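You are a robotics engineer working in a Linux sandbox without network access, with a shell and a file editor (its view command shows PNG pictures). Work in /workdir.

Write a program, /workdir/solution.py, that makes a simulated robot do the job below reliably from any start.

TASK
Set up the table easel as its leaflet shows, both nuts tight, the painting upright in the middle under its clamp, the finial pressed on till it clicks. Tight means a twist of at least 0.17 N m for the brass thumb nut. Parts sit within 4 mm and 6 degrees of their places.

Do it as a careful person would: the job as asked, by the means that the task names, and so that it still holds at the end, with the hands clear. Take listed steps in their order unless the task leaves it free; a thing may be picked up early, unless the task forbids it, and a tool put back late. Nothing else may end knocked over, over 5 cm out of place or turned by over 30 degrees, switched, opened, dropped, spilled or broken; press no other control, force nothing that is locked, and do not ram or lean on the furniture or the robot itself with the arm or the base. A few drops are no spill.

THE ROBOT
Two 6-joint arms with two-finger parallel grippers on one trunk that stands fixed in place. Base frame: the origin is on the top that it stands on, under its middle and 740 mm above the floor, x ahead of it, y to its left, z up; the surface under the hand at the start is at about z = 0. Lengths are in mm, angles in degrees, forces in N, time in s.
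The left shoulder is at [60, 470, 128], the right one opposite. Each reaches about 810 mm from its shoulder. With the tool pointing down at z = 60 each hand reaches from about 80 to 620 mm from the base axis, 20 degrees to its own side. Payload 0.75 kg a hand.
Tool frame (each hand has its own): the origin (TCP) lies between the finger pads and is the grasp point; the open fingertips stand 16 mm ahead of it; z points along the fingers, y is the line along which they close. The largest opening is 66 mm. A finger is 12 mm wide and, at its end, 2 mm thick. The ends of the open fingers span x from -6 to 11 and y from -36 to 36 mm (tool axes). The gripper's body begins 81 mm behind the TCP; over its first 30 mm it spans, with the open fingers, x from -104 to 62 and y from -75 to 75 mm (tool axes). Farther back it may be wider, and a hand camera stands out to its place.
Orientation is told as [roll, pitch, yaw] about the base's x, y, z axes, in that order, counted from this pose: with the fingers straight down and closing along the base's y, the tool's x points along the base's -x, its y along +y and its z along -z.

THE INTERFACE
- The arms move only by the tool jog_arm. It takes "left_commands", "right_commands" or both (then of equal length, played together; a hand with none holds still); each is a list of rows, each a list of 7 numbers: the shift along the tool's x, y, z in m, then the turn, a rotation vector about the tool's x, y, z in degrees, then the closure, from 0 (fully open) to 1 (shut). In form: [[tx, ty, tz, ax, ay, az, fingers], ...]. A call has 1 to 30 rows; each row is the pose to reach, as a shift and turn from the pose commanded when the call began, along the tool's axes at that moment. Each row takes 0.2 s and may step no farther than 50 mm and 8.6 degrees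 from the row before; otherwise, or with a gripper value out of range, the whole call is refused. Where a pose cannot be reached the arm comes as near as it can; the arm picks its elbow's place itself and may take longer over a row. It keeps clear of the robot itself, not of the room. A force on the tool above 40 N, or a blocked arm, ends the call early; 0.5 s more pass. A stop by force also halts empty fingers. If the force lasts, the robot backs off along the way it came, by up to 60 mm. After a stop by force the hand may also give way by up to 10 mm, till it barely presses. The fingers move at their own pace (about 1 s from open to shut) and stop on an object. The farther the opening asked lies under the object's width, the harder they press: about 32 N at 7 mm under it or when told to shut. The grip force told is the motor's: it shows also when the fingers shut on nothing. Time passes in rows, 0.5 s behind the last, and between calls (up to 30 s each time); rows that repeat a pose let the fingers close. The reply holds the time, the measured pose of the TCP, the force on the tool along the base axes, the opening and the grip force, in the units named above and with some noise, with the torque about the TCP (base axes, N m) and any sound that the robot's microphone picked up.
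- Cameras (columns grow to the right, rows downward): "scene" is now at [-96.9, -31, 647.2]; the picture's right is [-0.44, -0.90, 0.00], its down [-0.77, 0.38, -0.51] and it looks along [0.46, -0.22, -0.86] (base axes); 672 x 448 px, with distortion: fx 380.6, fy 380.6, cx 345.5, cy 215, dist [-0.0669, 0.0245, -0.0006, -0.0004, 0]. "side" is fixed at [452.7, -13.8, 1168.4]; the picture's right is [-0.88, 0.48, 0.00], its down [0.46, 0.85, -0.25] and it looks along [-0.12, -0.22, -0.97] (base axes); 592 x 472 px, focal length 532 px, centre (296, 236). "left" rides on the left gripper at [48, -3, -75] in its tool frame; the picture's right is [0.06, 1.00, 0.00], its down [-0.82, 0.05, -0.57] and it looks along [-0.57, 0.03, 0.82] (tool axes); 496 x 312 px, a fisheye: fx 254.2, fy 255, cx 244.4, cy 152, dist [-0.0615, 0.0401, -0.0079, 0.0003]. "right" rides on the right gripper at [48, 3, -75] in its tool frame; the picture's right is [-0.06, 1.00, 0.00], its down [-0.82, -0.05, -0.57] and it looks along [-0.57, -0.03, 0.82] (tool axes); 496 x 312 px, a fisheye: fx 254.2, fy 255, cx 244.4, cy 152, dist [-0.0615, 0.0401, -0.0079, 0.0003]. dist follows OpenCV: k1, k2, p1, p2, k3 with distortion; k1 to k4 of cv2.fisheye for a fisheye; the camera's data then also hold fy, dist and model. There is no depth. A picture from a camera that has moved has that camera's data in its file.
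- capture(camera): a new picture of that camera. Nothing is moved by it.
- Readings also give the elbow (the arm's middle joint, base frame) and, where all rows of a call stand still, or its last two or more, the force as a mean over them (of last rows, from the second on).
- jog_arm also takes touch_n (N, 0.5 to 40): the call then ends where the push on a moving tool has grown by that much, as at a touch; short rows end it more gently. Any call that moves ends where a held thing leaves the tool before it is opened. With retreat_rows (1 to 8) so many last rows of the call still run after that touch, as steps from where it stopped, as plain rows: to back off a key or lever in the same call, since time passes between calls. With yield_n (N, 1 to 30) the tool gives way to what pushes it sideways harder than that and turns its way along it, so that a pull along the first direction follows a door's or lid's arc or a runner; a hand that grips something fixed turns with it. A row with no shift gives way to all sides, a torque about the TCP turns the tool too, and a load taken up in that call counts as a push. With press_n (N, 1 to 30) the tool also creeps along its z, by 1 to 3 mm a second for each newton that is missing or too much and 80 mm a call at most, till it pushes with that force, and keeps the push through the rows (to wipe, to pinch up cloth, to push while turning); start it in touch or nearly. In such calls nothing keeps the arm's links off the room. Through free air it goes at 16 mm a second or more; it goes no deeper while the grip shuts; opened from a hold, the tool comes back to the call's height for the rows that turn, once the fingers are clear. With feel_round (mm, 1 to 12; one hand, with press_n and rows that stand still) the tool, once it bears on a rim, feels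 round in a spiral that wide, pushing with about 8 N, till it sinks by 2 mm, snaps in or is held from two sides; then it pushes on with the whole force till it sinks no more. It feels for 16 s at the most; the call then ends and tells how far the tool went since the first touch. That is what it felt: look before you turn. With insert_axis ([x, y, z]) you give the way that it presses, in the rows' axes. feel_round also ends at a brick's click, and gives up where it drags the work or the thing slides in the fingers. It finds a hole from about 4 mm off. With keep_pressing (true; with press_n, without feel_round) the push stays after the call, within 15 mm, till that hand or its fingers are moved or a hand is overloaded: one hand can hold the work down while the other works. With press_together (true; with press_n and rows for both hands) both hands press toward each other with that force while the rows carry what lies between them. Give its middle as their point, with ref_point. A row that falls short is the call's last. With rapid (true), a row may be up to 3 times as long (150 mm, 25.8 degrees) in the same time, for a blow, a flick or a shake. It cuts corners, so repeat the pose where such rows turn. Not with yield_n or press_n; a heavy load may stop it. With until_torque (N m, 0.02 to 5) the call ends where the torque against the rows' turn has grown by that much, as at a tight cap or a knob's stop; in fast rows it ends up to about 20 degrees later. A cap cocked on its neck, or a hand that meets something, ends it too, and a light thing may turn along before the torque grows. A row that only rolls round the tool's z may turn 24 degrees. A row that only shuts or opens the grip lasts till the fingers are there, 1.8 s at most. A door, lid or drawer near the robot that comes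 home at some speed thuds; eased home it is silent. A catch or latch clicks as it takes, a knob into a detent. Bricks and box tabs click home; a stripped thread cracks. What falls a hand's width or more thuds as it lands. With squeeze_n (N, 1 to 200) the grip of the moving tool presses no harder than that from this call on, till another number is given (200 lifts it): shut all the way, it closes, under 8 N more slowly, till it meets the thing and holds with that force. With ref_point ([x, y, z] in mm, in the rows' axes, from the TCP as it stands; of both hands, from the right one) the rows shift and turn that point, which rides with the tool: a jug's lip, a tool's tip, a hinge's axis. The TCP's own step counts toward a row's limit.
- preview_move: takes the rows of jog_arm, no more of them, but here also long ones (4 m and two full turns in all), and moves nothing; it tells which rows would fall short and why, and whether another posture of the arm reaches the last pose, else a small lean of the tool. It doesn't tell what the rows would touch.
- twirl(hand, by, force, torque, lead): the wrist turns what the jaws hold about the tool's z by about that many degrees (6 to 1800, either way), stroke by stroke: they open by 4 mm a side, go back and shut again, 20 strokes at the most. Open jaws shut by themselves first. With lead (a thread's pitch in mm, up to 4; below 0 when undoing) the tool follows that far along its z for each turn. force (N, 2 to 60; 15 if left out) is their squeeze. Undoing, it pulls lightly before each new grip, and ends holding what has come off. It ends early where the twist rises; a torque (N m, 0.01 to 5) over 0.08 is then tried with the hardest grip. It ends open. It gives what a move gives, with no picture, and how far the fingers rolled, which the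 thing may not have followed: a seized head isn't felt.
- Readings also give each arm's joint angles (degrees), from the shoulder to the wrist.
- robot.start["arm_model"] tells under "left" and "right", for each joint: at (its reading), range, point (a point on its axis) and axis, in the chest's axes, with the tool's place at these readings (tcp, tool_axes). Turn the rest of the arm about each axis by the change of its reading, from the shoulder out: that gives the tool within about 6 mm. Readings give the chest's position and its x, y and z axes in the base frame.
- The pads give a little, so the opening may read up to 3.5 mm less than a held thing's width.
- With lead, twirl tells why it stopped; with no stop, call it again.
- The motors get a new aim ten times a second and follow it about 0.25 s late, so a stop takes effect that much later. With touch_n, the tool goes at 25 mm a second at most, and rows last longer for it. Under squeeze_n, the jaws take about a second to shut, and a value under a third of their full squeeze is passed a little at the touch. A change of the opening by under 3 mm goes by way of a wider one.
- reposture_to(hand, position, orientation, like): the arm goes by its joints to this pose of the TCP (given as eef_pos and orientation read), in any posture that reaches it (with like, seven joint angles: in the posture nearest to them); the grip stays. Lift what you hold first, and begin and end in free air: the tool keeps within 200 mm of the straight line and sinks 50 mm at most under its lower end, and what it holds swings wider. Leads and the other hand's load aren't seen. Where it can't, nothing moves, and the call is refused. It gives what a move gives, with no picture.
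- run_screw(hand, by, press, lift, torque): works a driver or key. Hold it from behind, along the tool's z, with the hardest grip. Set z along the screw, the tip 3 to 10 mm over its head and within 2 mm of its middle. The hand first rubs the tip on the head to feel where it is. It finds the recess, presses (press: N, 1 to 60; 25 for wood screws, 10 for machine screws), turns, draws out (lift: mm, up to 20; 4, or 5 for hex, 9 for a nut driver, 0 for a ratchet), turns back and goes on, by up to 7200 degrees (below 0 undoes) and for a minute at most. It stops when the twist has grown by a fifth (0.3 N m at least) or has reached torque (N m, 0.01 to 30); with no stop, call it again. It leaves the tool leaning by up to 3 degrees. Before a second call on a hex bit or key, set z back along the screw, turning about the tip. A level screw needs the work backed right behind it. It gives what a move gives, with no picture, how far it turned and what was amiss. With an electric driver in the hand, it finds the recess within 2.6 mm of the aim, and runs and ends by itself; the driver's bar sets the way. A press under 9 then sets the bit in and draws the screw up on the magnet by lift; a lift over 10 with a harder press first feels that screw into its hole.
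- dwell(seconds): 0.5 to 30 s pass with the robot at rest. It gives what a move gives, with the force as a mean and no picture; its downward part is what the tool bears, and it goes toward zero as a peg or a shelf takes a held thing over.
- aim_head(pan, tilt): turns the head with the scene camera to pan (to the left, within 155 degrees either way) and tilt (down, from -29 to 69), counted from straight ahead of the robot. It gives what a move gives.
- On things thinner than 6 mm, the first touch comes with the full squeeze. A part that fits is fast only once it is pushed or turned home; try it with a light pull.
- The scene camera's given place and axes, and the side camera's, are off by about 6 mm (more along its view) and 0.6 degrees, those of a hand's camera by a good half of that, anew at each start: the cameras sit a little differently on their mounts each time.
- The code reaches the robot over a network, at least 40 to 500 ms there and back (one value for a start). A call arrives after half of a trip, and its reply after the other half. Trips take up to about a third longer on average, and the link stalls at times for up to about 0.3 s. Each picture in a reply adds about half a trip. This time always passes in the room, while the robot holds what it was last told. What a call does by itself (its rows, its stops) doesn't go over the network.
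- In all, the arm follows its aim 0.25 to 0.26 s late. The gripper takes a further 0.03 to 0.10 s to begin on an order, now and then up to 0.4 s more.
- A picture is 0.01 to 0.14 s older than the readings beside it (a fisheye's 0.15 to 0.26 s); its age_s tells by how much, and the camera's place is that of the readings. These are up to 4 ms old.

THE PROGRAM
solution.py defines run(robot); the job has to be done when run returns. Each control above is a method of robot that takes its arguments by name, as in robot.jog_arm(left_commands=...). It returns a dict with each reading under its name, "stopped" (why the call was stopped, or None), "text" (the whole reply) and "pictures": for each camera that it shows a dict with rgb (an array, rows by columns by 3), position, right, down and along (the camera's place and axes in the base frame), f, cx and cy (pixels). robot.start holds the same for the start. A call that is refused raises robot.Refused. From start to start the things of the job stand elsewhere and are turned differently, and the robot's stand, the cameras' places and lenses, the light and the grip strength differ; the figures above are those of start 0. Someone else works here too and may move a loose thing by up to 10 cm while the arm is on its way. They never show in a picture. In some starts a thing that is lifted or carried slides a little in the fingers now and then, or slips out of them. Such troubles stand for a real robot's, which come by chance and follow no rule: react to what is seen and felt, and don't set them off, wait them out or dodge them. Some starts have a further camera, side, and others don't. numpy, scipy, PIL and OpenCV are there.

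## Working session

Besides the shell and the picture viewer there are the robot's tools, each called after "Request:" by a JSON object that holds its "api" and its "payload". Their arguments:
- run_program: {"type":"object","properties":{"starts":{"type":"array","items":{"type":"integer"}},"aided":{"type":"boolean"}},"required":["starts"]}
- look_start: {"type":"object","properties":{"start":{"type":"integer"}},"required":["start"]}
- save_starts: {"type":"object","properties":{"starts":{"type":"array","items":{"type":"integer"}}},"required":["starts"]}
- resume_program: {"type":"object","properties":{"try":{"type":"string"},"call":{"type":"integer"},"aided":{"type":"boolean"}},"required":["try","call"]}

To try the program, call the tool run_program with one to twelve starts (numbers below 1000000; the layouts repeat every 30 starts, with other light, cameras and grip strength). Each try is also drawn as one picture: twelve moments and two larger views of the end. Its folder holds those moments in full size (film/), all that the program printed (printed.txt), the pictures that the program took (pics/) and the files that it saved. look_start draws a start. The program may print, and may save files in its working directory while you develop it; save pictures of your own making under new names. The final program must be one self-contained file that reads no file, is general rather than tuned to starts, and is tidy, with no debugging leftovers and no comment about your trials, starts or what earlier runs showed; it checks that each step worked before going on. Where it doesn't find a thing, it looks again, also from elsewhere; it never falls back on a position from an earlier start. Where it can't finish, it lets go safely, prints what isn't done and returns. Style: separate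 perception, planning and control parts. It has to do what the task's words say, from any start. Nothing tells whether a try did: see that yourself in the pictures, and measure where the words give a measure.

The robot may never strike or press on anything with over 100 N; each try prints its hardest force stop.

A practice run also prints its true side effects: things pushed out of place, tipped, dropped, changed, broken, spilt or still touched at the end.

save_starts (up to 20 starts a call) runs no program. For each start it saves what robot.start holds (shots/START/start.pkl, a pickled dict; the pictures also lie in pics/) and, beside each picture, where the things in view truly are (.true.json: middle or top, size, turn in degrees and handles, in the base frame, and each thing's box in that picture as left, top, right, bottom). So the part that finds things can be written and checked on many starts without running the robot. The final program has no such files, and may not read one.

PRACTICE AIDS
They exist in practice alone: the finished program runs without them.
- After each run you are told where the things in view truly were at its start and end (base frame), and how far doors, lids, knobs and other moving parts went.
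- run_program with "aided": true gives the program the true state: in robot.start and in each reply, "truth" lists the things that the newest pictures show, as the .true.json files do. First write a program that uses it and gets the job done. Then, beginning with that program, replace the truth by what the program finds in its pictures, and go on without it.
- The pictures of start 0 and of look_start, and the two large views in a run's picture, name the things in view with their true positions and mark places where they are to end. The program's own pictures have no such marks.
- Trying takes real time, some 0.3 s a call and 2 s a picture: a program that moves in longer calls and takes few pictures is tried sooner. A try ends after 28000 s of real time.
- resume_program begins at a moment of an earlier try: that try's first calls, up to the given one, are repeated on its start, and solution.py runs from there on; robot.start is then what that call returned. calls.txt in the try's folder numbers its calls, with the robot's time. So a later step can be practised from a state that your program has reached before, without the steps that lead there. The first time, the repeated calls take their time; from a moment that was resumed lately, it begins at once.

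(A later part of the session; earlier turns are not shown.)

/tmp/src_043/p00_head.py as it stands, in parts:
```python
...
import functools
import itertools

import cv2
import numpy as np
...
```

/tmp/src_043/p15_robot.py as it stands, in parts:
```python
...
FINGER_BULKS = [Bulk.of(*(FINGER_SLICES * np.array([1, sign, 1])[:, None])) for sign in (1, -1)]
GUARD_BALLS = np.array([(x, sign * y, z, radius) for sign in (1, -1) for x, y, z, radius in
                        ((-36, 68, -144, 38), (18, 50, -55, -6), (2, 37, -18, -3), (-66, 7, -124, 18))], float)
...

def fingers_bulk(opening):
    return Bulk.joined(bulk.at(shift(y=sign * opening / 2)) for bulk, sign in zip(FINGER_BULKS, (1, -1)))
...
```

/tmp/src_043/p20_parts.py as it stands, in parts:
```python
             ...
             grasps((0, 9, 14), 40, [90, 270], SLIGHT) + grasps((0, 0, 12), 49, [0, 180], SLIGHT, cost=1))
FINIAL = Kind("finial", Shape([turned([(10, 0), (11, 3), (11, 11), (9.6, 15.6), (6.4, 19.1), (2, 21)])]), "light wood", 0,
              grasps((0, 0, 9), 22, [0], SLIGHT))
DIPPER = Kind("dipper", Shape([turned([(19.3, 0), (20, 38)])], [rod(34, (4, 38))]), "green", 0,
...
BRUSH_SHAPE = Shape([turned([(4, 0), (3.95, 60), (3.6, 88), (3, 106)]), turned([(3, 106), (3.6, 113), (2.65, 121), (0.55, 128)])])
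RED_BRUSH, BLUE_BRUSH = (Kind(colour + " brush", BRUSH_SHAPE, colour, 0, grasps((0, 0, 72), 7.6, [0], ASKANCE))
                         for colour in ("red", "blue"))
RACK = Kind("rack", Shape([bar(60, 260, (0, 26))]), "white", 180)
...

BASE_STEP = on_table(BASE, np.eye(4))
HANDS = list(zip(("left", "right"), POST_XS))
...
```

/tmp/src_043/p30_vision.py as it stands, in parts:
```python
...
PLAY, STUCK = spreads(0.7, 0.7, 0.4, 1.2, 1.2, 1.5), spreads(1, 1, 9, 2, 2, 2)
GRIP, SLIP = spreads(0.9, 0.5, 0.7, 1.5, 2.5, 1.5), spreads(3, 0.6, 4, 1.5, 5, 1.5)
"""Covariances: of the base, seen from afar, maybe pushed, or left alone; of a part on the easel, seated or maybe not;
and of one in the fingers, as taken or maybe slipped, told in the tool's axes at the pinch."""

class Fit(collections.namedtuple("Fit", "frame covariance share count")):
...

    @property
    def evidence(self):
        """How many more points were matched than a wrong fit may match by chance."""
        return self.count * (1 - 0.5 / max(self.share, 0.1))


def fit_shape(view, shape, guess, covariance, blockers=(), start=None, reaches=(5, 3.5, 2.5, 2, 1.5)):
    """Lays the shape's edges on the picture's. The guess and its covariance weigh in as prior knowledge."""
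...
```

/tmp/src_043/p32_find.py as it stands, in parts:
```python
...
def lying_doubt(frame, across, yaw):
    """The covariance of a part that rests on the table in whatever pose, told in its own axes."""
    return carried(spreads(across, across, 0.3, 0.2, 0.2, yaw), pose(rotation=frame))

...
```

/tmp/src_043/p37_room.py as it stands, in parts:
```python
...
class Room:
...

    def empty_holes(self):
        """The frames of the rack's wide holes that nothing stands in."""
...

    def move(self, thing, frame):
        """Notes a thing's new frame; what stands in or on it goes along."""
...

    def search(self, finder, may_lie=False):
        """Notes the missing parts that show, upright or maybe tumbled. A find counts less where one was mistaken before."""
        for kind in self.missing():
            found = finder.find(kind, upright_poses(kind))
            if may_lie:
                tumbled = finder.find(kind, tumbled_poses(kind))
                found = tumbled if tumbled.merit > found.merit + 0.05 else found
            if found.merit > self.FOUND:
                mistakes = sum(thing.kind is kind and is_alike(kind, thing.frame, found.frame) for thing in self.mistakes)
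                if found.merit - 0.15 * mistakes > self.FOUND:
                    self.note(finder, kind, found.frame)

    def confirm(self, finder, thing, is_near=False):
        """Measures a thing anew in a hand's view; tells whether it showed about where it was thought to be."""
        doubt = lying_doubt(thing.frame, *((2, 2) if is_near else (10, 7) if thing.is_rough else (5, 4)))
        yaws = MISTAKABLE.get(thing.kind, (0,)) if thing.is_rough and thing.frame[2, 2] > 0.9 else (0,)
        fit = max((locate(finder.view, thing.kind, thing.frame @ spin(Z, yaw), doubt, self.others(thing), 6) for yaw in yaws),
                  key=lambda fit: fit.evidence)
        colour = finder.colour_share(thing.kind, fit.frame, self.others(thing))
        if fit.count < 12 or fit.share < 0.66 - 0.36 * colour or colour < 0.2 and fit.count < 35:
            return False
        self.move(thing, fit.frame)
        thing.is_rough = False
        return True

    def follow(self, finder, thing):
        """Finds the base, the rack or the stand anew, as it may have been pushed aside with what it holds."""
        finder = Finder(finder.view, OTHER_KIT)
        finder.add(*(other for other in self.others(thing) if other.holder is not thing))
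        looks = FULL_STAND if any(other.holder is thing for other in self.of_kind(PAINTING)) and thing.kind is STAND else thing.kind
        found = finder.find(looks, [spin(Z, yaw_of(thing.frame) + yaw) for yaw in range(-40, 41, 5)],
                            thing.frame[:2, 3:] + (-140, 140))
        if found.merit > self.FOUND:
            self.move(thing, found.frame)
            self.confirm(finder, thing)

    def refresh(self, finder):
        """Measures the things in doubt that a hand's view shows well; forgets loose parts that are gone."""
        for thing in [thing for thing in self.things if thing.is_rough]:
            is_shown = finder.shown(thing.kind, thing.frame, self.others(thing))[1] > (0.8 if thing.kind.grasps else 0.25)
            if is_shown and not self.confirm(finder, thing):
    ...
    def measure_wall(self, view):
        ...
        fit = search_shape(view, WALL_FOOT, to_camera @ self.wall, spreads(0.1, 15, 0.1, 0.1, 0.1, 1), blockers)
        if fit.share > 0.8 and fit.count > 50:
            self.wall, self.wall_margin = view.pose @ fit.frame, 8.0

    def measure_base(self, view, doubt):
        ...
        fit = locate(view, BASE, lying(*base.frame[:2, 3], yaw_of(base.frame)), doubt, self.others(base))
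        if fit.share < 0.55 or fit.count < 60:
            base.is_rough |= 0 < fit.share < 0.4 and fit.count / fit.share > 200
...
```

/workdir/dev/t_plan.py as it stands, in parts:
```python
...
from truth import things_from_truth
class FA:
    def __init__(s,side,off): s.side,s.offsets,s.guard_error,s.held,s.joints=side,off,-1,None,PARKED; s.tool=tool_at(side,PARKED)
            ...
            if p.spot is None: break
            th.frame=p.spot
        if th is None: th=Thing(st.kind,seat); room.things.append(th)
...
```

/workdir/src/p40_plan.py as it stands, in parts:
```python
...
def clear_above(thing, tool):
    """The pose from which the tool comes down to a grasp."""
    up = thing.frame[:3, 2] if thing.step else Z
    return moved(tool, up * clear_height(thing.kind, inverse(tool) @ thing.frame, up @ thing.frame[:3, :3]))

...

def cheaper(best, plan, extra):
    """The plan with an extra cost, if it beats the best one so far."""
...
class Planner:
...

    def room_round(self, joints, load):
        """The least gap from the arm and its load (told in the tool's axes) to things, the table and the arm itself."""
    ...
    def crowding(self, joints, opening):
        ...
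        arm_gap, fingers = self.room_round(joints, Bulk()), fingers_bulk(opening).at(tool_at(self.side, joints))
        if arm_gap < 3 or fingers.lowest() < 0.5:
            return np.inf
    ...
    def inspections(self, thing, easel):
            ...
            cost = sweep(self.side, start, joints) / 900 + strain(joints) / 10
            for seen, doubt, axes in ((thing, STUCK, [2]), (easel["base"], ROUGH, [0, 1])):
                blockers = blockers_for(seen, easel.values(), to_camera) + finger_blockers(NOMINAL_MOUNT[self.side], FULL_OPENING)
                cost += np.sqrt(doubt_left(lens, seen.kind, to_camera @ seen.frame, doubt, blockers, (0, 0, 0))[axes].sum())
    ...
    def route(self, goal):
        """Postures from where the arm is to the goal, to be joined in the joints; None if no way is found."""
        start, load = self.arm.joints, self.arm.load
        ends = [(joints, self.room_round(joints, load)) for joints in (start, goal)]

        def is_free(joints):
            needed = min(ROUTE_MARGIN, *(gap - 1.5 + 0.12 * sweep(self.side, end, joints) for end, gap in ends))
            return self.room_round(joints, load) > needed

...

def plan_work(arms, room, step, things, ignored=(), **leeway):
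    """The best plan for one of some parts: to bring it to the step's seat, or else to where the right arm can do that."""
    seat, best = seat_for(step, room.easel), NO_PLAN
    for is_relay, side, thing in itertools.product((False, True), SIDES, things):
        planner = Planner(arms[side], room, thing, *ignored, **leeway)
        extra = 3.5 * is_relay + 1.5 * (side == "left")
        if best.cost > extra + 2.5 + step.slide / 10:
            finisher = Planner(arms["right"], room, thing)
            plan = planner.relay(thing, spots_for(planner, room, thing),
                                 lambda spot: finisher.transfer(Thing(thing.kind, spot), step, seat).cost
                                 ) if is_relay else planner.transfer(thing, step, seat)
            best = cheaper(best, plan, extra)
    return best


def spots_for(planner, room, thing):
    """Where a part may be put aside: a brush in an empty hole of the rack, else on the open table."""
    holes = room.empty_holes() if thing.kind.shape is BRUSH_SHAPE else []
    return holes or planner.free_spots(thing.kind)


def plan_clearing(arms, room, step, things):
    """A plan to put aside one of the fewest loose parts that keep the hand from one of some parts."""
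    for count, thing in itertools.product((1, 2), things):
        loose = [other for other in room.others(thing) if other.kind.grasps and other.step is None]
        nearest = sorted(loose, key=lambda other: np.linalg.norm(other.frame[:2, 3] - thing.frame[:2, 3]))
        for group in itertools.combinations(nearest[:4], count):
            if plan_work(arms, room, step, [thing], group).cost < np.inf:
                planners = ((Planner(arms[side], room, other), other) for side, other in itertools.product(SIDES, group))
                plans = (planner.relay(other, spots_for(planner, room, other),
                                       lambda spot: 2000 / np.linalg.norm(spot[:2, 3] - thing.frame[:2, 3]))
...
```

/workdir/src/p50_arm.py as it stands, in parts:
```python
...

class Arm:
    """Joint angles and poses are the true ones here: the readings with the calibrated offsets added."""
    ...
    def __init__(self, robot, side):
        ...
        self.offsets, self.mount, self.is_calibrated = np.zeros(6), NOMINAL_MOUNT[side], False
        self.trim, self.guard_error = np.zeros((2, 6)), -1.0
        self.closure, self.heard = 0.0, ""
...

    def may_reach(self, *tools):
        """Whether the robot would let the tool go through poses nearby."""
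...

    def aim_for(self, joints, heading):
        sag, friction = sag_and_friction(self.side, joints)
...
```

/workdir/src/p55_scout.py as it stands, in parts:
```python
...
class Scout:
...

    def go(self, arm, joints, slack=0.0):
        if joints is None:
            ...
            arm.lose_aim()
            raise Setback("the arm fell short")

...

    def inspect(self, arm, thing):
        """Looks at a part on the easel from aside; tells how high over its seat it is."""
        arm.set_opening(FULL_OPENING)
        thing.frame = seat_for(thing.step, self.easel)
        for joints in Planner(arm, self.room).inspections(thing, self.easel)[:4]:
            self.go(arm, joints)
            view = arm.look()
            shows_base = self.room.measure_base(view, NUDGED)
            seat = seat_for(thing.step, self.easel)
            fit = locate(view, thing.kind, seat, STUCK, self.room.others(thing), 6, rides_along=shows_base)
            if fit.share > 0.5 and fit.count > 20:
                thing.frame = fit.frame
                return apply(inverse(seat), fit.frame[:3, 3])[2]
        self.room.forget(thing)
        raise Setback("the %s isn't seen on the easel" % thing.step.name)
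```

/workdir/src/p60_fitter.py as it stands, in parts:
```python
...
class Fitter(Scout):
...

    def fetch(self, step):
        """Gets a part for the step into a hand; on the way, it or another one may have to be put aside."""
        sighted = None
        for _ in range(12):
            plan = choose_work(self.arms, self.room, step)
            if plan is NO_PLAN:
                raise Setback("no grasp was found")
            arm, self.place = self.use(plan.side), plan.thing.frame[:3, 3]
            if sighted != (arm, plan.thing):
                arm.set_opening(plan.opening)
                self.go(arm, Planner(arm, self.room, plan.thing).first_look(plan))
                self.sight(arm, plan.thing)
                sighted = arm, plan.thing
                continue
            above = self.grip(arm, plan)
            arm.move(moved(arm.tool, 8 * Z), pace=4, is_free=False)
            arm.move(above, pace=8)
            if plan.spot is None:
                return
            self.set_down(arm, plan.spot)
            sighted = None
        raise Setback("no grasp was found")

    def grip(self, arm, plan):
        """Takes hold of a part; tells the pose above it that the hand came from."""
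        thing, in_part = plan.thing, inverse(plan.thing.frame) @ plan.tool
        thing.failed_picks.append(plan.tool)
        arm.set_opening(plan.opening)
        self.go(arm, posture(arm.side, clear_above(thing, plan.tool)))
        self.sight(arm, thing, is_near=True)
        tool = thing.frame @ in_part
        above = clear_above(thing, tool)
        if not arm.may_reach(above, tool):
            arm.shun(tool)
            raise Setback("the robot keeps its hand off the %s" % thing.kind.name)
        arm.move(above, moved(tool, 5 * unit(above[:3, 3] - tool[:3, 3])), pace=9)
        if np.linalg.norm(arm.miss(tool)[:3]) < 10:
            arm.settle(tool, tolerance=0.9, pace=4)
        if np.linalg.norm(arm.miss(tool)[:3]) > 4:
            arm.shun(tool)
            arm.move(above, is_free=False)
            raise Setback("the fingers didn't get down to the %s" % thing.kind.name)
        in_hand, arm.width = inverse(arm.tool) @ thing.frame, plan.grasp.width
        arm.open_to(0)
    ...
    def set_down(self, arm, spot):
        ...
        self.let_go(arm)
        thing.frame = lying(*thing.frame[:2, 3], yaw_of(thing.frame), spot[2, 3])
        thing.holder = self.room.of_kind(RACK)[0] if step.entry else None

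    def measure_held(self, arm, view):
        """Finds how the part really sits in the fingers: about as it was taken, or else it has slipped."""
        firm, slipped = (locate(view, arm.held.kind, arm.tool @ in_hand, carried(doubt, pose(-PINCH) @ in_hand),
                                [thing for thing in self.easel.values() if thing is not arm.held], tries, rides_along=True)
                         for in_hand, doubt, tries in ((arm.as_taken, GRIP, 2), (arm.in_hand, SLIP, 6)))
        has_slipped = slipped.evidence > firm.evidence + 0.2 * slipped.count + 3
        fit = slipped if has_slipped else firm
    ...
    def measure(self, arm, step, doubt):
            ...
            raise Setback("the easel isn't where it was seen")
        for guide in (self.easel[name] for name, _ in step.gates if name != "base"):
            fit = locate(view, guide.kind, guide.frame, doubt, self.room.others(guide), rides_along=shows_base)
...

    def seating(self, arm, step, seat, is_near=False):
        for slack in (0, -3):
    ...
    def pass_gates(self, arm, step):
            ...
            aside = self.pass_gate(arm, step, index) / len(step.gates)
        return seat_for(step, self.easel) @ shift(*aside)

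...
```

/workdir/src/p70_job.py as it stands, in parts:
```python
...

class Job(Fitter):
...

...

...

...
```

```bash
cd /workdir && cat dev/t_guard.py; cat dev/t_find.py | head -80; cat dev/truth.py; ls runs | tail -40
```

```text
import sys; sys.path.insert(0,'/workdir/dev')
from lib import *
D=sum((pickle.load(open(f'/workdir/runs/046_start{s}/guard.pkl','rb')) for s in (1,2)),[])
H=[d for d in D if 'body' in d['why'] and d['row']>0]; K=[d for d in D if d['why']=='ok']
T=np.array([d['T'] for d in H+K]); OP=np.array([d['op'] for d in H+K]); hit=np.arange(len(T))<len(H)
def gap(p,nf,nb,nz,full=False):
    B=p[:4*(nf+nb)].reshape(-1,4); Zs=p[4*(nf+nb):].reshape(nz,6)
    P=np.broadcast_to(B[:,:3],(len(T),len(B),3)).copy(); P[:,:nf,1]+=OP[:,None]/2
    P=np.concatenate([P,P*(1,-1,1)],axis=1); r=np.r_[B[:,3],B[:,3]]
    c=np.einsum('tij,tbj->tbi',T[:,:3,:3],P)+T[:,None,:3,3]-[60,-470,0]
    g=[]
    for cx,cz,hx,hy,hz,rad in Zs:
        q=np.abs(c-[cx,0,cz])-[hx,hy,hz]
        g.append(np.linalg.norm(np.maximum(q,0),axis=2)+np.minimum(q.max(axis=2),0)-rad-r)
    g=np.concatenate(g,axis=1)
    return g if full else g.min(axis=1)
def res(p,p0,*n):
    g=gap(p,*n); return np.r_[np.where(hit,g,np.minimum(g,0)),(p-p0)/60]
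if __name__=='__main__':
  rng=np.random.default_rng(int(sys.argv[1]))
  F=[[2,3,5,10],[2,10,-25,20],[0,20,-55,25]]; Bd=[[-5,50,-110,35],[-70,5,-115,30],[40,0,-85,25],[0,20,-150,35]]
  for nf,nb,zs in ((2,3,[[0,60,50,40,20,50]]),(3,3,[[0,60,50,40,20,50]]),(3,4,[[0,60,50,40,20,50],[0,5,70,70,5,20]]),(3,4,[[0,60,50,40,20,50],[0,128,10,20,10,30]])):
    best=None; n=(nf,nb,len(zs)); p0=np.r_[np.ravel(F[:nf]),np.ravel(Bd[:nb]),np.ravel(zs)].astype(float)
    for k in range(4):
        s=(p0 if best is None or k%2 else best.x)+rng.normal(size=len(p0))*6*(k>0)
        r=least_squares(res,s,args=(p0,*n),loss='soft_l1',f_scale=2,max_nfev=40)
        if best is None or r.cost<best.cost: best=r
    g=gap(best.x,*n); print(n,'rms %.1f'%g[hit].std(),np.percentile(g[hit],[0,1,10,90,99,100]).round(1),'okmin %.1f'%g[~hit].min(),list(best.x.round().astype(int).tolist()),flush=True)
import sys,time; sys.path.insert(0,'/workdir/dev')
from lib import *
from truth import things_from_truth
ims=[]
for s in map(int,sys.argv[1:]):
    st=C.start(s); v=View(st['pictures']['scene']); T=things_from_truth(C.truth(s)); t0=time.time()
    arms=Bulk.joined([OTHER_KIT]+[b for side in SIDES for b in arm_bulks(side,np.delete(st[side+'_joint angles'],2)*JOINT_SIGNS[side],fingers_bulk(66))])
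    F=Finder(v,arms); out=[]; R=Room(); ok=R.furnish(F); R.search(F)
    for t in R.things:
        e=min(((np.linalg.norm((o.frame-t.frame)[:2,3]),wrapped(yaw_of(t.frame)-yaw_of(o.frame),t.kind.symmetry or 1e-3)) for o in T if o.kind is t.kind),default=(0,0))
        if e[0]>30 or abs(e[1])>20: out.append('%s(%d,%d)'%(t.kind.name,*e))
    print(s,ok,[t.frame[:2,3].astype(int).tolist() for t in R.of_kind(LEAFLET)],*out,'missing',*[k.name for k in R.missing()],'%.0fs'%(time.time()-t0),flush=True)
from lib import *
NAMES={'easel base':BASE,'easel post':POST,'square collar':COLLAR,'canvas ledge':LEDGE,'head rail':RAIL,'easel mast':MAST,'tulip painting':PAINTING,'canvas clamp':CLAMP,'water dipper':DIPPER,'short round brush':RED_BRUSH,'brass thumb nut':NUT,'wooden finial':FINIAL}
def things_from_truth(T):
    out=[]
    for t in T:
        if t['name'] not in NAMES: continue
        k=NAMES[t['name']]; fr=lying(t['centre'][0],t['centre'][1],t['yaw'],t['foot_top_z'][0])
        if not any(o.kind is k and np.linalg.norm(o.frame[:3,3]-fr[:3,3])<5 for o in out): out.append(Thing(k,fr))
    m=[t for t in out if t.kind is MAST]
    if m:
        rack=m[0].frame@shift(0,-99.3,-6); out.append(Thing(RACK,rack))
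        for t in out:
            if t.kind is RED_BRUSH and apply(inverse(rack),t.frame[:3,3])[1]>-83: t.kind=BLUE_BRUSH
    for t in [t for t in out if t.kind is PAINTING]: out.append(Thing(STAND,t.frame@shift(z=-8)))
    return out
030_start2
031_start2
032_start2
033_start2
034_start21
034_start27
034_start3
035_start100
035_start101
035_start102
035_start103
035_start104
035_start105
035_start106
035_start107
035_start108
035_start110
035_start111
035_start112
036_start102
037_start108
038_start102
039_start108
040_start1
041_start1
042_start121
043_start121
043_start124
043_start125
043_start129
043_start130
043_start133
043_start138
043_start139
043_start146
043_start147
044_start125
045_start125
046_start1
046_start2
```

```bash
cd /workdir && grep -h "body" runs/043_*/log.txt | cut -c1-330 | sed 's/^\[[0-9]* [0-9]*s\]//' | sort | uniq -c | sort -rn | head -8; python3 - <<'EOF'
import pickle
D=pickle.load(open('runs/046_start1/guard.pkl','rb'))
print(D[0].keys()); print([d['why'] for d in D if 'body' in d['why']][:2])
EOF
grep -h "fall\|fell" runs/04[0-5]_*/log.txt | cut -c1-260 | sed 's/^\[[0-9]* [0-9]*s\]//; s/[0-9]\+/#/g' | sort | uniq -c | sort -rn | head; cat solution.py
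```

```text
      3     reply jog_arm right hand out of reach, approached as far as the arm can: row 1 (row 1: the arm would meet the robot's body; short by 4.0 mm and 1.0 degrees)
      2     reply jog_arm right hand out of reach, approached as far as the arm can: row 3 (row 3: the arm would meet the robot's body; short by 14.0 mm and 0.0 degrees)
      2     reply jog_arm right hand out of reach, approached as far as the arm can: row 3 (row 3: the arm would meet the robot's body; short by 12.0 mm and 0.0 degrees)
      2     reply jog_arm right hand out of reach, approached as far as the arm can: row 1 (row 1: the arm would meet the robot's body; short by 4.0 mm and 0.0 degrees)
      1     reply jog_arm right hand out of reach, approached as far as the arm can: row 9 (row 9: the arm would meet the robot's body; short by 6.0 mm and 1.0 degrees) / stops so far: 1, the hardest at 52 N / stopped in row 10 (right hand): the force on the tool passed its limit at 52 N (the readings are from after the stop);
      1     reply jog_arm right hand out of reach, approached as far as the arm can: row 4 (row 4: the arm would meet the robot's body; short by 9.0 mm and 1.0 degrees)
      1     reply jog_arm right hand out of reach, approached as far as the arm can: row 4 (row 4: the arm would meet the robot's body; short by 8.0 mm and 2.0 degrees)
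      1     reply jog_arm right hand out of reach, approached as far as the arm can: row 4 (row 4: the arm would meet the robot's body; short by 6.0 mm and 3.0 degrees)
dict_keys(['b', 'z', 'yaw', 'tilt', 'op', 'R', 'row', 'why', 'short', 'T'])
["the arm would meet the robot's body", "the arm would meet the robot's body"]
     14  SETBACK the arm fell short
import sys,pickle,re; sys.path.insert(0,'/workdir/dev')
from lib import *
def run(robot):
    job=Job(robot); arm=job.arms['right']; out=[]
    rng=np.random.default_rng(int(abs(robot.start['right_eef_pos'][0])*10))
    job.raise_arms()
    def tool(R,b,z,yaw,tilt,roll): return shift(60,-470)@spin(Z,b)@shift(R,0,z)@spin(Z,yaw)@POINTING_DOWN@spin(Y,tilt)@spin(X,roll)
    arm.travel([arm.joints,posture('right',tool(260,10,280,0,0,0))])
    for op in (66,41.5,25,8):
        arm.open_to(opening=op); arm.jog([arm.aim]*3); n=0
        while n<(330 if op!=41.5 else 500):
            b=rng.uniform(-30,80); z=rng.choice([rng.uniform(14,50),rng.uniform(50,140)],p=[.6,.4]); roll=0
            if rng.uniform()<.6: yaw=rng.normal()*25; tilt=rng.uniform(0,45 if z<50 else 60)
            else: yaw=rng.uniform(-160,160); tilt=rng.uniform(-30,45)
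            Rs=np.arange(210,97,-4.0); ts=[tool(R,b,z,yaw,tilt,roll) for R in Rs]
            k=len(list(itertools.takewhile(lambda t:posture('right',t) is not None,ts)))
            if k<12: continue
            n+=1
            r=robot.preview_move(**arm.commands([tool(250,b,z+100,yaw,tilt,roll)]+ts[:k]))['text']
            m=re.search(r'\(row (\d+): ([^;]*); short by ([\d.]+) mm and ([\d.]+)',r)
            if m: row=int(m[1])-2; R=Rs[max(row,0)]+float(m[3]); why=m[2]
            else: row=99; R=Rs[k-1]; why='ok'
            out.append(dict(b=b,z=z,yaw=yaw,tilt=tilt,op=op,R=R,row=row,why=why,short=m and float(m[3]),T=tool(R,b,z,yaw,tilt,roll)))
    pickle.dump(out,open('guard.pkl','wb'))
```

```bash
cd /workdir && cat > /tmp/patch1.py <<'EOF'
import re
def sub(f,old,new):
    p=f'/workdir/src/{f}'; s=open(p).read()
    assert s.count(old)==1,(f,old[:60],s.count(old))
    open(p,'w').write(s.replace(old,new))
def between(f,a,b,new):
    p=f'/workdir/src/{f}'; s=open(p).read()
    assert s.count(a)==1,(f,a,s.count(a)); i=s.index(a); j=s.index(b,i) if b else len(s)
    open(p,'w').write(s[:i]+new+s[j:])
EOF
cat > /tmp/p2.py <<'EOF'
exec(open('/tmp/patch1.py').read())
sub('p00_head.py','import itertools\n','import itertools\nimport re\n')
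between('p15_robot.py','GUARD_BALLS = ','def fingers_bulk','''FINGER_BALLS = np.array([(4, 1, 10, 17), (-2, 7, -27, 31), (22, 22, -46, 16)], float)
BODY_BALLS = np.array([(0, 59, -94, 36), (-10, 0, -107, 70)], float)
"""Half of the hand as the robot guards it: centres and radii."""


def guard_gap(side, aim, opening):
    """About how far the hand, as it is commanded, is from the zone round its pedestal that it is kept out of."""
    balls = np.r_[FINGER_BALLS + (0, opening / 2, 0, 0), BODY_BALLS]
    balls = np.r_[balls, balls * (1, -1, 1, 1)]
    centres = apply(aim, balls[:, :3])
    beside = np.linalg.norm(np.maximum(np.abs(centres[:, :2] - SHOULDER[side][:2]) - (35, 24), 0), axis=1)
    beside, over = beside - 65 + 0.44 * np.maximum(35 - centres[:, 2], 0), centres[:, 2] - 78
    outside = np.hypot(np.maximum(beside, 0), np.maximum(over, 0))
    return np.min(outside + np.minimum(np.maximum(beside, over), 0) - balls[:, 3])


''')
# parts
sub('p20_parts.py','''FINIAL = Kind("finial", Shape([turned([(10, 0), (11, 3), (11, 11), (9.6, 15.6), (6.4, 19.1), (2, 21)])]), "light wood", 0,
              grasps((0, 0, 9), 22, [0], SLIGHT))''','''FINIAL = Kind("finial", Shape([turned([(10.9, 0), (10.9, 10.7), (10.2, 14.4), (8.3, 17.6), (5.4, 20.1), (1.9, 21.4)])]),
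              "light wood", 0, grasps((0, 0, 9), 22, [0], SLIGHT))''')
sub('p20_parts.py','''RED_BRUSH, BLUE_BRUSH = (Kind(colour + " brush", BRUSH_SHAPE, colour, 0, grasps((0, 0, 72), 7.6, [0], ASKANCE))
                         for colour in ("red", "blue"))''','''BRUSH_GRASPS = grasps((0, 0, 72), 7.6, [0], ASKANCE) + grasps((0, 0, 92), 7, [0], ASKANCE, cost=1)
RED_BRUSH, BLUE_BRUSH = (Kind(colour + " brush", BRUSH_SHAPE, colour, 0, BRUSH_GRASPS) for colour in ("red", "blue"))
LEANS = [spin(Z, yaw) @ shift(-2.1) @ spin(Y, 12) for yaw in (45, 135, 225, 315)]
TOPPLE = shift(-1.5) @ spin(Y, 13)
"""How a brush is put into a post's hole of the rack, toward one of its corners, and how it topples on from there."""''')
sub('p20_parts.py','''BASE_STEP = ''','''def at_rest(spot):
    """Where a part ends that is let go of at a spot."""
    return spot @ TOPPLE if spot[2, 3] > 3 else spot


BASE_STEP = ''')
# vision
sub('p30_vision.py','''GRIP, SLIP =''','''UNCENTRED = spreads(4.5, 1, 5, 2, 0.7, 1)
GRIP, SLIP =''')
sub('p30_vision.py','''of a part on the easel, seated or maybe not;
and of one in''','''of a part on the easel, seated or maybe not;
of the painting on its ledge; and of a part in''')
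sub('p32_find.py','''    """The covariance of a part that rests on the table in whatever pose, told in its own axes."""
    return carried(spreads(across, across, 0.3, 0.2, 0.2, yaw), pose(rotation=frame))''','''    """The covariance of a part that rests on the table in whatever pose, or leans in a hole, told in its own axes."""
    across, tilt = (min(across, 3), 5) if 0.7 < frame[2, 2] < 0.99 else (across, 0.2)
    return carried(spreads(across, across, 0.3, tilt, tilt, yaw), pose(rotation=frame))''')
# room
between('p37_room.py','    def empty_holes','    def move(','''    def empty_places(self, kind):
        """The holders' places for a kind of part that nothing is known to stand in, each with its holder."""
        places = [(holder.frame @ place, holder) for holder in self.things
                  for part, place in CONTENTS.get(holder.kind, ()) if part is kind]
        taken = [thing.frame[:3, 3] for thing in self.things if thing.kind.grasps]
        return [(frame, holder) for frame, holder in places
                if all(np.linalg.norm(foot - frame[:3, 3]) > 20 for foot in taken)]

    def leaning_places(self):
        """The ways to put a brush into an empty wide hole of the rack, each with the rack."""
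        return [(hole @ lean, rack) for hole, rack in self.empty_places(POST) for lean in LEANS]

''')
between('p37_room.py','    def search(','    def follow(','''    def search(self, finder, may_lie=False):
        """Notes the missing parts that show, upright or maybe tumbled. A find counts less where one was mistaken before."""
        for kind in self.missing():
            if self.search_holders(finder, kind):
                continue
            found = finder.find(kind, upright_poses(kind))
            if may_lie:
                tumbled = finder.find(kind, tumbled_poses(kind))
                found = tumbled if tumbled.merit > found.merit + 0.05 else found
            if found.merit > self.FOUND:
                mistakes = sum(thing.kind is kind and is_alike(kind, thing.frame, found.frame) for thing in self.mistakes)
                if found.merit - 0.15 * mistakes > self.FOUND:
                    self.note(finder, kind, found.frame)

    def search_holders(self, finder, kind):
        """Notes a missing part if it shows in the rack or on the stand; tells whether it did."""
        places = self.empty_places(kind)
        if kind.shape is BRUSH_SHAPE:
            places += [(at_rest(spot), rack) for spot, rack in self.leaning_places()]
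        matches = [(*self.match(finder, Thing(kind, frame), [frame], 4, 2), holder) for frame, holder in places]
        matches = [(fit, holder) for fit, colour, holder in matches if colour > 0.5 and fit.share > 0.55 and fit.count > 20]
        if matches:
            fit, holder = max(matches, key=lambda match: match[0].evidence)
            self.note(finder, kind, fit.frame, holder)
        return bool(matches)

    def match(self, finder, thing, frames, across, yaw):
        """The best fit of a thing about some frames, and how much of it has its colour there."""
        others = self.others(thing)
        fit = max((locate(finder.view, thing.kind, frame, lying_doubt(frame, across, yaw), others, 6) for frame in frames),
                  key=lambda fit: fit.evidence)
        return fit, finder.colour_share(thing.kind, fit.frame, others)

    def confirm(self, finder, thing, is_near=False):
        """Measures a thing anew in a hand's view; tells whether it showed about where it was thought to be."""
        yaws = MISTAKABLE.get(thing.kind, (0,)) if thing.is_rough and thing.frame[2, 2] > 0.9 else (0,)
        fit, colour = self.match(finder, thing, [thing.frame @ spin(Z, yaw) for yaw in yaws],
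                                 *((2, 2) if is_near else (10, 7) if thing.is_rough else (5, 4)))
        fewest = 35 if colour < 0.2 and thing.holder is None else 12
        if fit.count < fewest or fit.share < 0.66 - 0.36 * colour:
            return False
        self.move(thing, fit.frame)
        thing.is_rough = False
        return True

''')
sub('p37_room.py','''        if fit.share > 0.8 and fit.count > 50:
            self.wall, self.wall_margin = view.pose @ fit.frame, 8.0''','''        if fit.share > 0.58 and fit.count > 50:
            self.wall, self.wall_margin = view.pose @ fit.frame, 8.0 if fit.share > 0.8 else 11.0''')
sub('p37_room.py','if fit.share < 0.55 or fit.count < 60:','if fit.share < 0.55 or fit.count < 60 and fit.evidence < 15:')
open('/workdir/src/p37_room.py','a').write('''
    def measure_guides(self, view, guides, doubt, shows_base):
        """Measures how some parts on the easel stand, as far as a picture shows them."""
        for guide in guides:
            fit = locate(view, guide.kind, guide.frame, doubt, self.others(guide), rides_along=shows_base)
            if fit.share > 0.6 and fit.count > 12:
                guide.frame = fit.frame
''')
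# planning
sub('p40_plan.py','''    """The pose from which the tool comes down to a grasp."""
    up = thing.frame[:3, 2] if thing.step else Z
''','''    """The pose from which the tool comes down to a grasp: along a part in a holder, along the fingers to a small one."""
    up = thing.frame[:3, 2] if thing.holder else -tool[:3, 2] if thing.kind in FASTENERS else Z
''')
between('p40_plan.py','    def room_round','        if arm_gap < 3','''    def room_round(self, joints, load, opening=FULL_OPENING):
        """The least gap from the arm and its load (told in the tool's axes) to things, the table and the arm itself."""
        shoulder, upper, fore, hand = arm_bulks(self.side, joints, load)
        return min(Bulk.joined([upper, fore, hand]).gap(self.obstacles), hand.gap(Bulk.joined([shoulder, upper])),
                   hand.lowest(), self.arm.leeway(joints, opening) + 2)

    def crowding(self, joints, opening):
        """A cost that grows as the arm and its fingers come near things, endless where they might touch."""
        arm_gap, fingers = self.room_round(joints, Bulk(), opening), fingers_bulk(opening).at(tool_at(self.side, joints))
''')
sub('p40_plan.py','''        start, load = self.arm.joints, self.arm.load
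        ends = [(joints, self.room_round(joints, load)) for joints in (start, goal)]
''','''        start, load, opening = self.arm.joints, self.arm.load, self.arm.widest_opening
        ends = [(joints, self.room_round(joints, load, opening)) for joints in (start, goal)]
''')
sub('p40_plan.py','return self.room_round(joints, load) > needed','return self.room_round(joints, load, opening) > needed')
sub('p40_plan.py','''            for seen, doubt, axes in ((thing, STUCK, [2]), (easel["base"], ROUGH, [0, 1])):
''','''            for seen, doubt, axes in ((thing, *seating_doubt(thing.kind)), (easel["base"], ROUGH, [0, 1])):
''')
sub('p40_plan.py','''def cheaper(''','''def seating_doubt(kind):
    """The covariance of a part that was just put on the easel, and the axes along which it may be off its seat."""
    return (UNCENTRED, [0, 2]) if kind is PAINTING else (STUCK, [2])


def cheaper(''')
between('p40_plan.py','def plan_work','def plan_clearing','''def plan_work(arms, room, step, things, ignored=(), **leeway):
    """The best plan for one of some parts: to bring it to the step's seat, or else to where the right arm can do that."""
    seat, best = seat_for(step, room.easel), NO_PLAN

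    def finishing_cost(thing, spot):
        return Planner(arms["right"], room, thing).transfer(Thing(thing.kind, at_rest(spot)), step, seat).cost

    for is_relay, side, thing in itertools.product((False, True), SIDES, things):
        planner = Planner(arms[side], room, thing, *ignored, **leeway)
        extra = 3.5 * is_relay + 1.5 * (side == "left")
        if best.cost <= extra + 2.5 + step.slide / 10:
            continue
        if is_relay:
            plan = planner.relay(thing, spots_for(planner, room, thing), functools.partial(finishing_cost, thing))
        else:
            plan = planner.transfer(thing, step, seat)
        best = cheaper(best, plan, extra)
    return best


def spots_for(planner, room, thing):
    """Where a part may be put aside: a brush in an empty hole of the rack, leaning away from the other things,
    else on the open table."""
    places = room.leaning_places() if thing.kind.shape is BRUSH_SHAPE else []
    gaps = [BRUSH_SHAPE.bulk.at(at_rest(spot)).gap(Bulk.joined([room.fixtures, *(other.bulk for other in room.others(thing, rack))]))
            for spot, rack in places]
    return [places[index][0] for index in np.argsort(gaps)[::-1] if gaps[index] > 10] or planner.free_spots(thing.kind)


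''')
# arm
sub('p50_arm.py','''class Arm:''','''class FellShort(Setback):
    """The hand didn't get to a pose, and has touched nothing."""


class Arm:''')
sub('p50_arm.py','self.trim, self.guard_error = np.zeros((2, 6)), -1.0','self.trim, self.barred = np.zeros((2, 6)), []')
sub('p50_arm.py','''    @property
    def has_hold''','''    @property
    def widest_opening(self):
        """How far the fingers stand apart at the most during the next move."""
        return max(self.opening, (1 - self.closure) * FULL_OPENING)

    @property
    def has_hold''')
between('p50_arm.py','    def may_reach','    def aim_for','''    def leeway(self, joints, opening):
        """How far the hand is from the zone that the robot keeps it out of; less near poses that were barred before."""
        aim = self.aim_for(joints, np.zeros(6))
        lessons = (0.15 * np.linalg.norm(difference(aim, other) * (1, 1, 1, 2, 2, 2)) - gap - 4 for other, gap in self.barred)
        return guard_gap(self.side, aim, opening) + min([0, *lessons])

    def note_barred(self, reply, aims):
        """Takes up the first of some poses that the robot keeps the hand from, as its reply tells."""
        row = re.search(r"row (\\d+): the arm would meet", reply["text"])
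        if row:
            aim = aims[min(int(row[1]), len(aims)) - 1]
            self.barred.append((aim, min(guard_gap(self.side, aim, self.opening), 15)))

    def may_reach(self, start, end):
        """Whether the robot would let the tool go along a straight line nearby."""
        path = [joints_for(self.side, blend(start, end, share)) for share in np.linspace(0, 1, 16)]
        if any(joints is None for joints in path):
            return False
        aims = [self.aim_for(joints, np.zeros(6)) for joints in path]
        reply = self.robot.preview_move(**self.commands(aims))
        self.note_barred(reply, aims)
        return "fall short" not in reply["text"]

    def jog(self, aims, **options):
        """Plays poses as the robot reckons them."""
        for first in range(0, len(aims), self.ROWS_PER_CALL):
            part = aims[first:first + self.ROWS_PER_CALL]
            self.read(self.robot.jog_arm(**self.commands(part), **options))
            self.note_barred(self.reply, part)
            self.aim = part[-1]
            if self.reply["stopped"]:
                self.lose_aim()
                raise Interrupted(self.reply["stopped"])

''')
# scout
sub('p55_scout.py','raise Setback("the arm fell short")','raise FellShort("the arm fell short")')
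between('p55_scout.py','    def inspect(',None,'''    def inspect(self, arm, thing):
        """Looks at a part on the easel from aside; tells how far its middle is off that of its seat, along its axes."""
        arm.set_opening(FULL_OPENING)
        thing.frame = seat_for(thing.step, self.easel)
        for joints in Planner(arm, self.room).inspections(thing, self.easel)[:4]:
            self.go(arm, joints)
            view = arm.look()
            shows_base = self.room.measure_base(view, NUDGED)
            seat = seat_for(thing.step, self.easel)
            fit = locate(view, thing.kind, seat, seating_doubt(thing.kind)[0], self.room.others(thing), 6, shows_base)
            if fit.share > 0.5 and fit.count > 20:
                thing.frame = fit.frame
                if thing.kind is LEDGE:
                    self.room.measure_guides(view, self.room.of_kind(POST), PLAY, shows_base)
                return apply(inverse(seat) @ fit.frame, thing.kind.shape.centre) - thing.kind.shape.centre
        self.room.forget(thing)
        raise Setback("the %s isn't seen on the easel" % thing.step.name)
''')
# fitter
between('p60_fitter.py','    def fetch(','        in_hand, arm.width =','''    def fetch(self, step):
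        """Gets a part for the step into a hand; on the way, it or another one may have to be put aside."""
        sighted = None
        for _ in range(20):
            plan = choose_work(self.arms, self.room, step)
            if plan is NO_PLAN:
                break
            arm, self.place = self.use(plan.side), plan.thing.frame[:3, 3]
            try:
                if sighted != (arm, plan.thing):
                    arm.set_opening(plan.opening)
                    self.go(arm, Planner(arm, self.room, plan.thing).first_look(plan))
                    self.sight(arm, plan.thing)
                    sighted = arm, plan.thing
                    continue
                above = self.grip(arm, plan)
            except FellShort as setback:
                self.report(setback)
                continue
            arm.move(moved(arm.tool, 8 * unit((above - arm.tool)[:3, 3])), pace=4, is_free=False)
            arm.move(above, pace=8)
            if plan.spot is None:
                return
            self.set_down(arm, plan.spot)
            sighted = None
        raise Setback("no grasp was found")

    def grip(self, arm, plan):
        """Takes hold of a part; tells the pose above it that the hand came from."""
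        thing, in_part = plan.thing, inverse(plan.thing.frame) @ plan.tool
        thing.failed_picks.append(plan.tool)
        arm.set_opening(plan.opening)
        self.go(arm, posture(arm.side, clear_above(thing, plan.tool)))
        self.sight(arm, thing, is_near=True)
        tool = thing.frame @ in_part
        above = clear_above(thing, tool)
        if not arm.may_reach(above, tool):
            raise FellShort("the robot keeps its hand off the %s" % thing.kind.name)
        arm.move(above, moved(tool, 5 * unit((above - tool)[:3, 3])), pace=9)
        if np.linalg.norm(arm.miss(tool)[:3]) < 14:
            arm.settle(tool, tolerance=0.9, pace=4)
        miss = arm.miss(tool)
        if np.hypot(*miss[:2]) > 3 or abs(miss[2]) > 5.5:
            arm.move(above, is_free=False)
            raise Setback("the fingers didn't get down to the %s" % thing.kind.name)
''')
sub('p60_fitter.py','''        thing.frame = lying(*thing.frame[:2, 3], yaw_of(thing.frame), spot[2, 3])
        thing.holder = self.room.of_kind(RACK)[0] if step.entry else None
''','''        if step.entry:
            thing.frame, thing.holder, thing.is_rough = at_rest(spot), self.room.of_kind(RACK)[0], True
            self.look_down(arm, spot[:3, 3])
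        else:
            thing.frame = lying(*thing.frame[:2, 3], yaw_of(thing.frame))
''')
between('p60_fitter.py','''        firm, slipped = (locate''','        has_slipped =','''        def fit_about(frame, doubt, tries):
            others = [thing for thing in self.easel.values() if thing is not arm.held]
            return locate(view, arm.held.kind, frame, carried(doubt, pose(-PINCH) @ inverse(arm.tool) @ frame), others, tries, True)

        firm = fit_about(arm.tool @ arm.as_taken, GRIP, 2)
        down = -Z + arm.tool[2, 1] * arm.tool[:3, 1]
        slipped = max((fit_about(moved(arm.held.frame, sunk * down), SLIP, 4) for sunk in (0, 7)), key=lambda fit: fit.evidence)
''')
between('p60_fitter.py','''        for guide in (self.easel[name] for name, _ in step.gates if name != "base"):''','''    def seating(''','''        self.room.measure_guides(view, [self.easel[name] for name, _ in step.gates if name != "base"], doubt, shows_base)

''')
sub('p60_fitter.py','''        return seat_for(step, self.easel) @ shift(*aside)
''','''        return seat_for(step, self.easel) @ shift(0 if step.kind is PAINTING else aside[0], aside[1])
''')
sub('p60_fitter.py','''        """Takes the held part, which is through its gates, down to the height to let go at or as far as it goes."""
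''','''        """Takes the held part, which is through its gates, down to the height to let go at or as far as it goes."""
        if step.kind is PAINTING:
            arm.settle(line @ shift(z=2), arm.in_hand, tolerance=0.7, pace=3)
''')
sub('p60_fitter.py','''        if step.kind not in FASTENERS:
            self.slide(arm, step, seat @ like @ step.snug, release or -2.5)
        self.fasten''','''        if step.kind is PAINTING:
            self.measure(arm, step, PLAY / 9)
            self.lower(arm, step, seat_for(step, self.easel), release)
        elif step.kind not in FASTENERS:
            self.slide(arm, step, seat @ like @ step.snug, release or -2.5)
        self.fasten''')
# job
sub('p70_job.py','ATTEMPTS, SEATED = 8, 2.8','ATTEMPTS, SEATED, CENTRED = 8, 2.8, 2.3')
sub('p70_job.py','''    def report(self, setback):
        print("Setback: %s" % setback)

''','')
sub('p55_scout.py','''    def go(self''','''    def report(self, setback):
        print("Setback: %s" % setback)

    def go(self''')
sub('p70_job.py','''            if self.inspect(self.arm, thing) < SEATED and thing.is_fast:
''','''            across, _, height = self.inspect(self.arm, thing)
            if height < SEATED and thing.is_fast and (thing.kind is not PAINTING or abs(across) < CENTRED):
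''')
sub('p70_job.py','''            arm.move(moved(arm.tool, 14 * up), pace=4, is_free=False)''','''            outward = unit((arm.tool[:3, 3] - SHOULDER[arm.side]) * (1, 1, 0)) * (arm.leeway(arm.joints, arm.opening) < 5)
            arm.move(moved(arm.tool, 14 * up + 7 * outward), pace=4, is_free=False)''')
EOF
python3 /tmp/p2.py && python3 - <<'EOF'
import sys; sys.path.insert(0,'dev')
from lib import *
D=sum((pickle.load(open(f'/workdir/runs/046_start{s}/guard.pkl','rb')) for s in (1,2)),[])
H=[d for d in D if 'body' in d['why'] and d['row']>0]; K=[d for d in D if d['why']=='ok']
g=np.array([guard_gap('right',d['T'],d['op']) for d in H]); print(len(H),g.std(),np.percentile(g,[0,1,10,50,90,99,100]))
print(min(guard_gap('right',d['T'],d['op']) for d in K))
EOF
grep -h "preview\|fall short" runs/046_start1/calls.txt | head -3 | cut -c1-400
```

```text
2408 2.9962145792953727 [-12.295  -5.01   -1.425   1.085   4.069  12.176  31.352]
-2.6226506409772554
8 9.5 s preview_move
9 9.5 s preview_move
10 9.6 s preview_move
```

```bash
cd /workdir && python3 - <<'EOF'
s=open('dev/t_plan.py').read()
a=s.index('class FA'); b=s.index('rng=')
s=s[:a]+'''class FA(Arm):
    def __init__(s,side,off): s.side,s.offsets,s.barred,s.held,s.reading,s.trim,s.opening,s.closure=side,off,[],None,PARKED-off,np.zeros((2,6)),66,0
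'''+s[b:]
s=s.replace("th.frame=p.spot","th.frame=at_rest(p.spot); th.holder=room.of_kind(RACK)[0] if p.spot[2,3]>3 else None")
open('dev/t_plan.py','w').write(s)
s=open('dev/truth.py').read()
s=s.replace("    return out","""    for t in out:
        for h in out:
            if any(k is t.kind for k,_ in CONTENTS.get(h.kind,())): t.holder=h
    return out""")
open('dev/truth.py','w').write(s)
EOF
grep -n "FA\|guard_error" dev/why.py | cut -c1-200
(NOISE=1 SEED=1 python3 dev/t_plan.py $(seq 0 14) > /tmp/tp1.txt 2>&1 &) ; NOISE=1 SEED=2 python3 dev/t_plan.py $(seq 15 29) > /tmp/tp2.txt 2>&1; sleep 20; cat /tmp/tp1.txt /tmp/tp2.txt | cut -c1-220
```

```text
0  13s
1 red(R):10.4/0 23s
2  15s
3 pai:4.1/-20 10s
4 pai:4.5/-28 17s
5 nut:7.1/30 23s
6  15s
7 pai:4.0/-20 13s
8  11s
9 pai:6.7/-28 11s
10 pai(L):6.4/54 15s
11 pai:4.8/-28 14s
12  17s
13 col(narrow):10.0/28 13s
14 pai(L):6.3/54 12s
15  13s
16  14s
17 pai:5.5/-28 25s
18 pai(L):8.0/66 16s
19 red(R):10.1/0 pai(L)(R):9.0/-12 23s
20  9s
21 pai:4.6/-28 10s
22  9s
23  12s
24  13s
25  10s
26 pai:4.5/-20 16s
27 pai:7.1/66 16s
28  17s
29 pai(L):6.8/54 13s
```

```bash
cd /workdir && cat > dev/t_perch.py <<'EOF'
import sys; sys.path.insert(0,'/workdir/dev')
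from lib import *
import lib as L
pos=[];neg=[]
for d in sorted(_g.glob('/workdir/runs/'+sys.argv[1]+'*')) if False else sorted(__import__('glob').glob('/workdir/runs/'+sys.argv[1]+'*')):
    try: LK=pickle.load(open(d+'/looks.pkl','rb'))
    except Exception: continue
    seen=set()
    for k in LK:
        if k['n'] in seen or k['n']<25: continue
        seen.add(k['n'])
        v=View(k['pic'],k['pose'],k['doubt'],[(FINGERS[a],b) for a,b in k['blockers']])
        R=Room(); R.things=[Thing(getattr(L,n),f) for n,f,_ in k['things']]
        if not R.of_kind(RACK): continue
        F=Finder(v,OTHER_KIT)
        for kind in (POST,MAST,RED_BRUSH,BLUE_BRUSH,PAINTING):
            places=R.empty_places(kind)
            if kind.shape is BRUSH_SHAPE: places+=[(at_rest(s),r) for s,r in R.leaning_places()]
            for fr,h in places:
                if F.shown(kind,fr,R.things)[1]<.3: continue
                fit,c=R.match(F,Thing(kind,fr),[fr],4,2)
                if c>.4 and fit.share>.45 and fit.count>15: print('neg',d[-8:],k['n'],kind.name,'%.2f %.2f %d'%(c,fit.share,fit.count),fr[2,2].round(2))
                neg.append(1)
        for h in R.things:
            for kind,pl in CONTENTS.get(h.kind,()):
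                t=[t for t in R.of_kind(kind) if np.linalg.norm(t.frame[:3,3]-(h.frame@pl)[:3,3])<12]
                if t and F.shown(kind,t[0].frame,R.others(t[0]))[1]>.7:
                    fit,c=R.match(F,t[0],[h.frame@pl],4,2); pos.append((kind.name,c>.5 and fit.share>.55 and fit.count>20))
print(len(neg),{n:'%d/%d'%(sum(b for a,b in pos if a==n),sum(a==n for a,b in pos)) for n in set(a for a,_ in pos)})
EOF
(timeout 550 python3 dev/t_perch.py 043_start13 > /tmp/a.txt 2>&1 &); timeout 550 python3 dev/t_perch.py 035_start10[0-3] > /tmp/b.txt 2>&1; sleep 15; tail -30 /tmp/a.txt; tail -30 /tmp/b.txt
```

```text
59 {'red brush': '0/7', 'mast': '13/13', 'post': '20/20', 'painting': '1/2', 'blue brush': '0/8'}
```

```bash
cd /workdir && sleep 30; cat /tmp/a.txt; sed -i "s/pos.append((kind.name,c>.5 and fit.share>.55 and fit.count>20))/pos.append((kind.name,c>.5 and fit.share>.55 and fit.count>20)); (kind.shape is BRUSH_SHAPE or kind is PAINTING) and print('pos',kind.name,'%.2f %.2f %d'%(c,fit.share,fit.count),v.fisheye,'elev %.0f'%angle_between(v.pose[:3,3]-t[0].frame[:3,3],Z))/; s/if c>.4 and fit.share>.45/if c>.15 and fit.share>.45/" dev/t_perch.py; timeout 500 python3 dev/t_perch.py 035_start10[0-3] | cut -c1-100
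```

```text
pos red brush 0.00 0.89 41 True elev 5
pos blue brush 0.21 0.82 71 True elev 12
pos red brush 0.28 0.90 96 True elev 19
pos blue brush 0.42 0.95 79 True elev 12
pos red brush 0.35 0.97 111 True elev 22
pos blue brush 0.45 0.94 104 True elev 14
pos painting 0.00 0.92 120 True elev 62
pos red brush 0.25 0.93 71 True elev 16
pos blue brush 0.39 0.96 54 True elev 9
pos red brush 0.33 0.86 83 True elev 19
pos blue brush 0.41 0.94 74 True elev 12
pos red brush 0.38 0.91 105 True elev 22
pos blue brush 0.43 0.91 96 True elev 14
pos red brush 0.34 0.94 91 True elev 25
pos blue brush 0.41 0.89 83 True elev 18
pos blue brush 0.31 0.91 83 True elev 21
pos painting 0.63 0.90 121 True elev 50
59 {'mast': '13/13', 'red brush': '0/7', 'post': '20/20', 'blue brush': '0/8', 'painting': '1/2'}
```

```bash
cd /workdir && pkill -f t_perch; python3 - <<'EOF'
exec(open('/tmp/patch1.py').read())
sub('p37_room.py','if colour > 0.5 and fit.share > 0.55 and fit.count > 20]','if colour > 0.2 and fit.share > 0.7 and fit.count > 30]')
EOF
ls shots/0/pics/; python3 -c "
import json,glob
f=glob.glob('shots/0/pics/*scene*.true.json')[0]; T=json.load(open(f)); T=T if isinstance(T,list) else T['things']
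for t in T:
    if t['name'] in ('easel base','tulip painting','brass thumb nut'): print(t)
"; ls runs/043_start130 | grep -v dbg_; tail -c 1500 runs/043_start130/printed.txt
```

```text
000_left.json
000_left.png
000_left.true.json
000_right.json
000_right.png
000_right.true.json
000_scene.json
000_scene.png
000_scene.true.json
000_side.json
000_side.png
000_side.true.json
{'name': 'easel base', 'centre': [280.0, -221.0, 28.0], 'size': [224.0, 165.0, 55.0], 'yaw': -81.0, 'tilt': 0, 'foot_top_z': [0.0, 55.0], 'box': [281, 141, 421, 255]}
{'name': 'tulip painting', 'centre': [491.0, -48.0, 83.0], 'size': [130.0, 14.0, 150.0], 'yaw': -124.0, 'tilt': 0, 'foot_top_z': [8.0, 158.0], 'box': [182, 94, 266, 158]}
{'name': 'brass thumb nut', 'centre': [325.0, -536.0, 7.0], 'size': [24.0, 24.0, 14.0], 'yaw': 5.0, 'tilt': 0, 'foot_top_z': [0.0, 14.0], 'box': [460, 123, 472, 133]}
{'name': 'brass thumb nut', 'centre': [217.0, -507.0, 7.0], 'size': [24.0, 24.0, 14.0], 'yaw': -15.0, 'tilt': 0, 'foot_top_z': [0.0, 14.0], 'box': [478, 160, 491, 172]}
calls.txt
ck_0.pkl
ck_1.pkl
ck_10.pkl
ck_11.pkl
ck_12.pkl
ck_13.pkl
ck_14.pkl
ck_15.pkl
ck_2.pkl
ck_3.pkl
ck_4.pkl
ck_5.pkl
ck_6.pkl
ck_7.pkl
ck_8.pkl
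ck_9.pkl
film
film.png
fits.pkl
jogs.pkl
log.txt
looks.pkl
pics
printed.txt
solution.py
cpu 164
```

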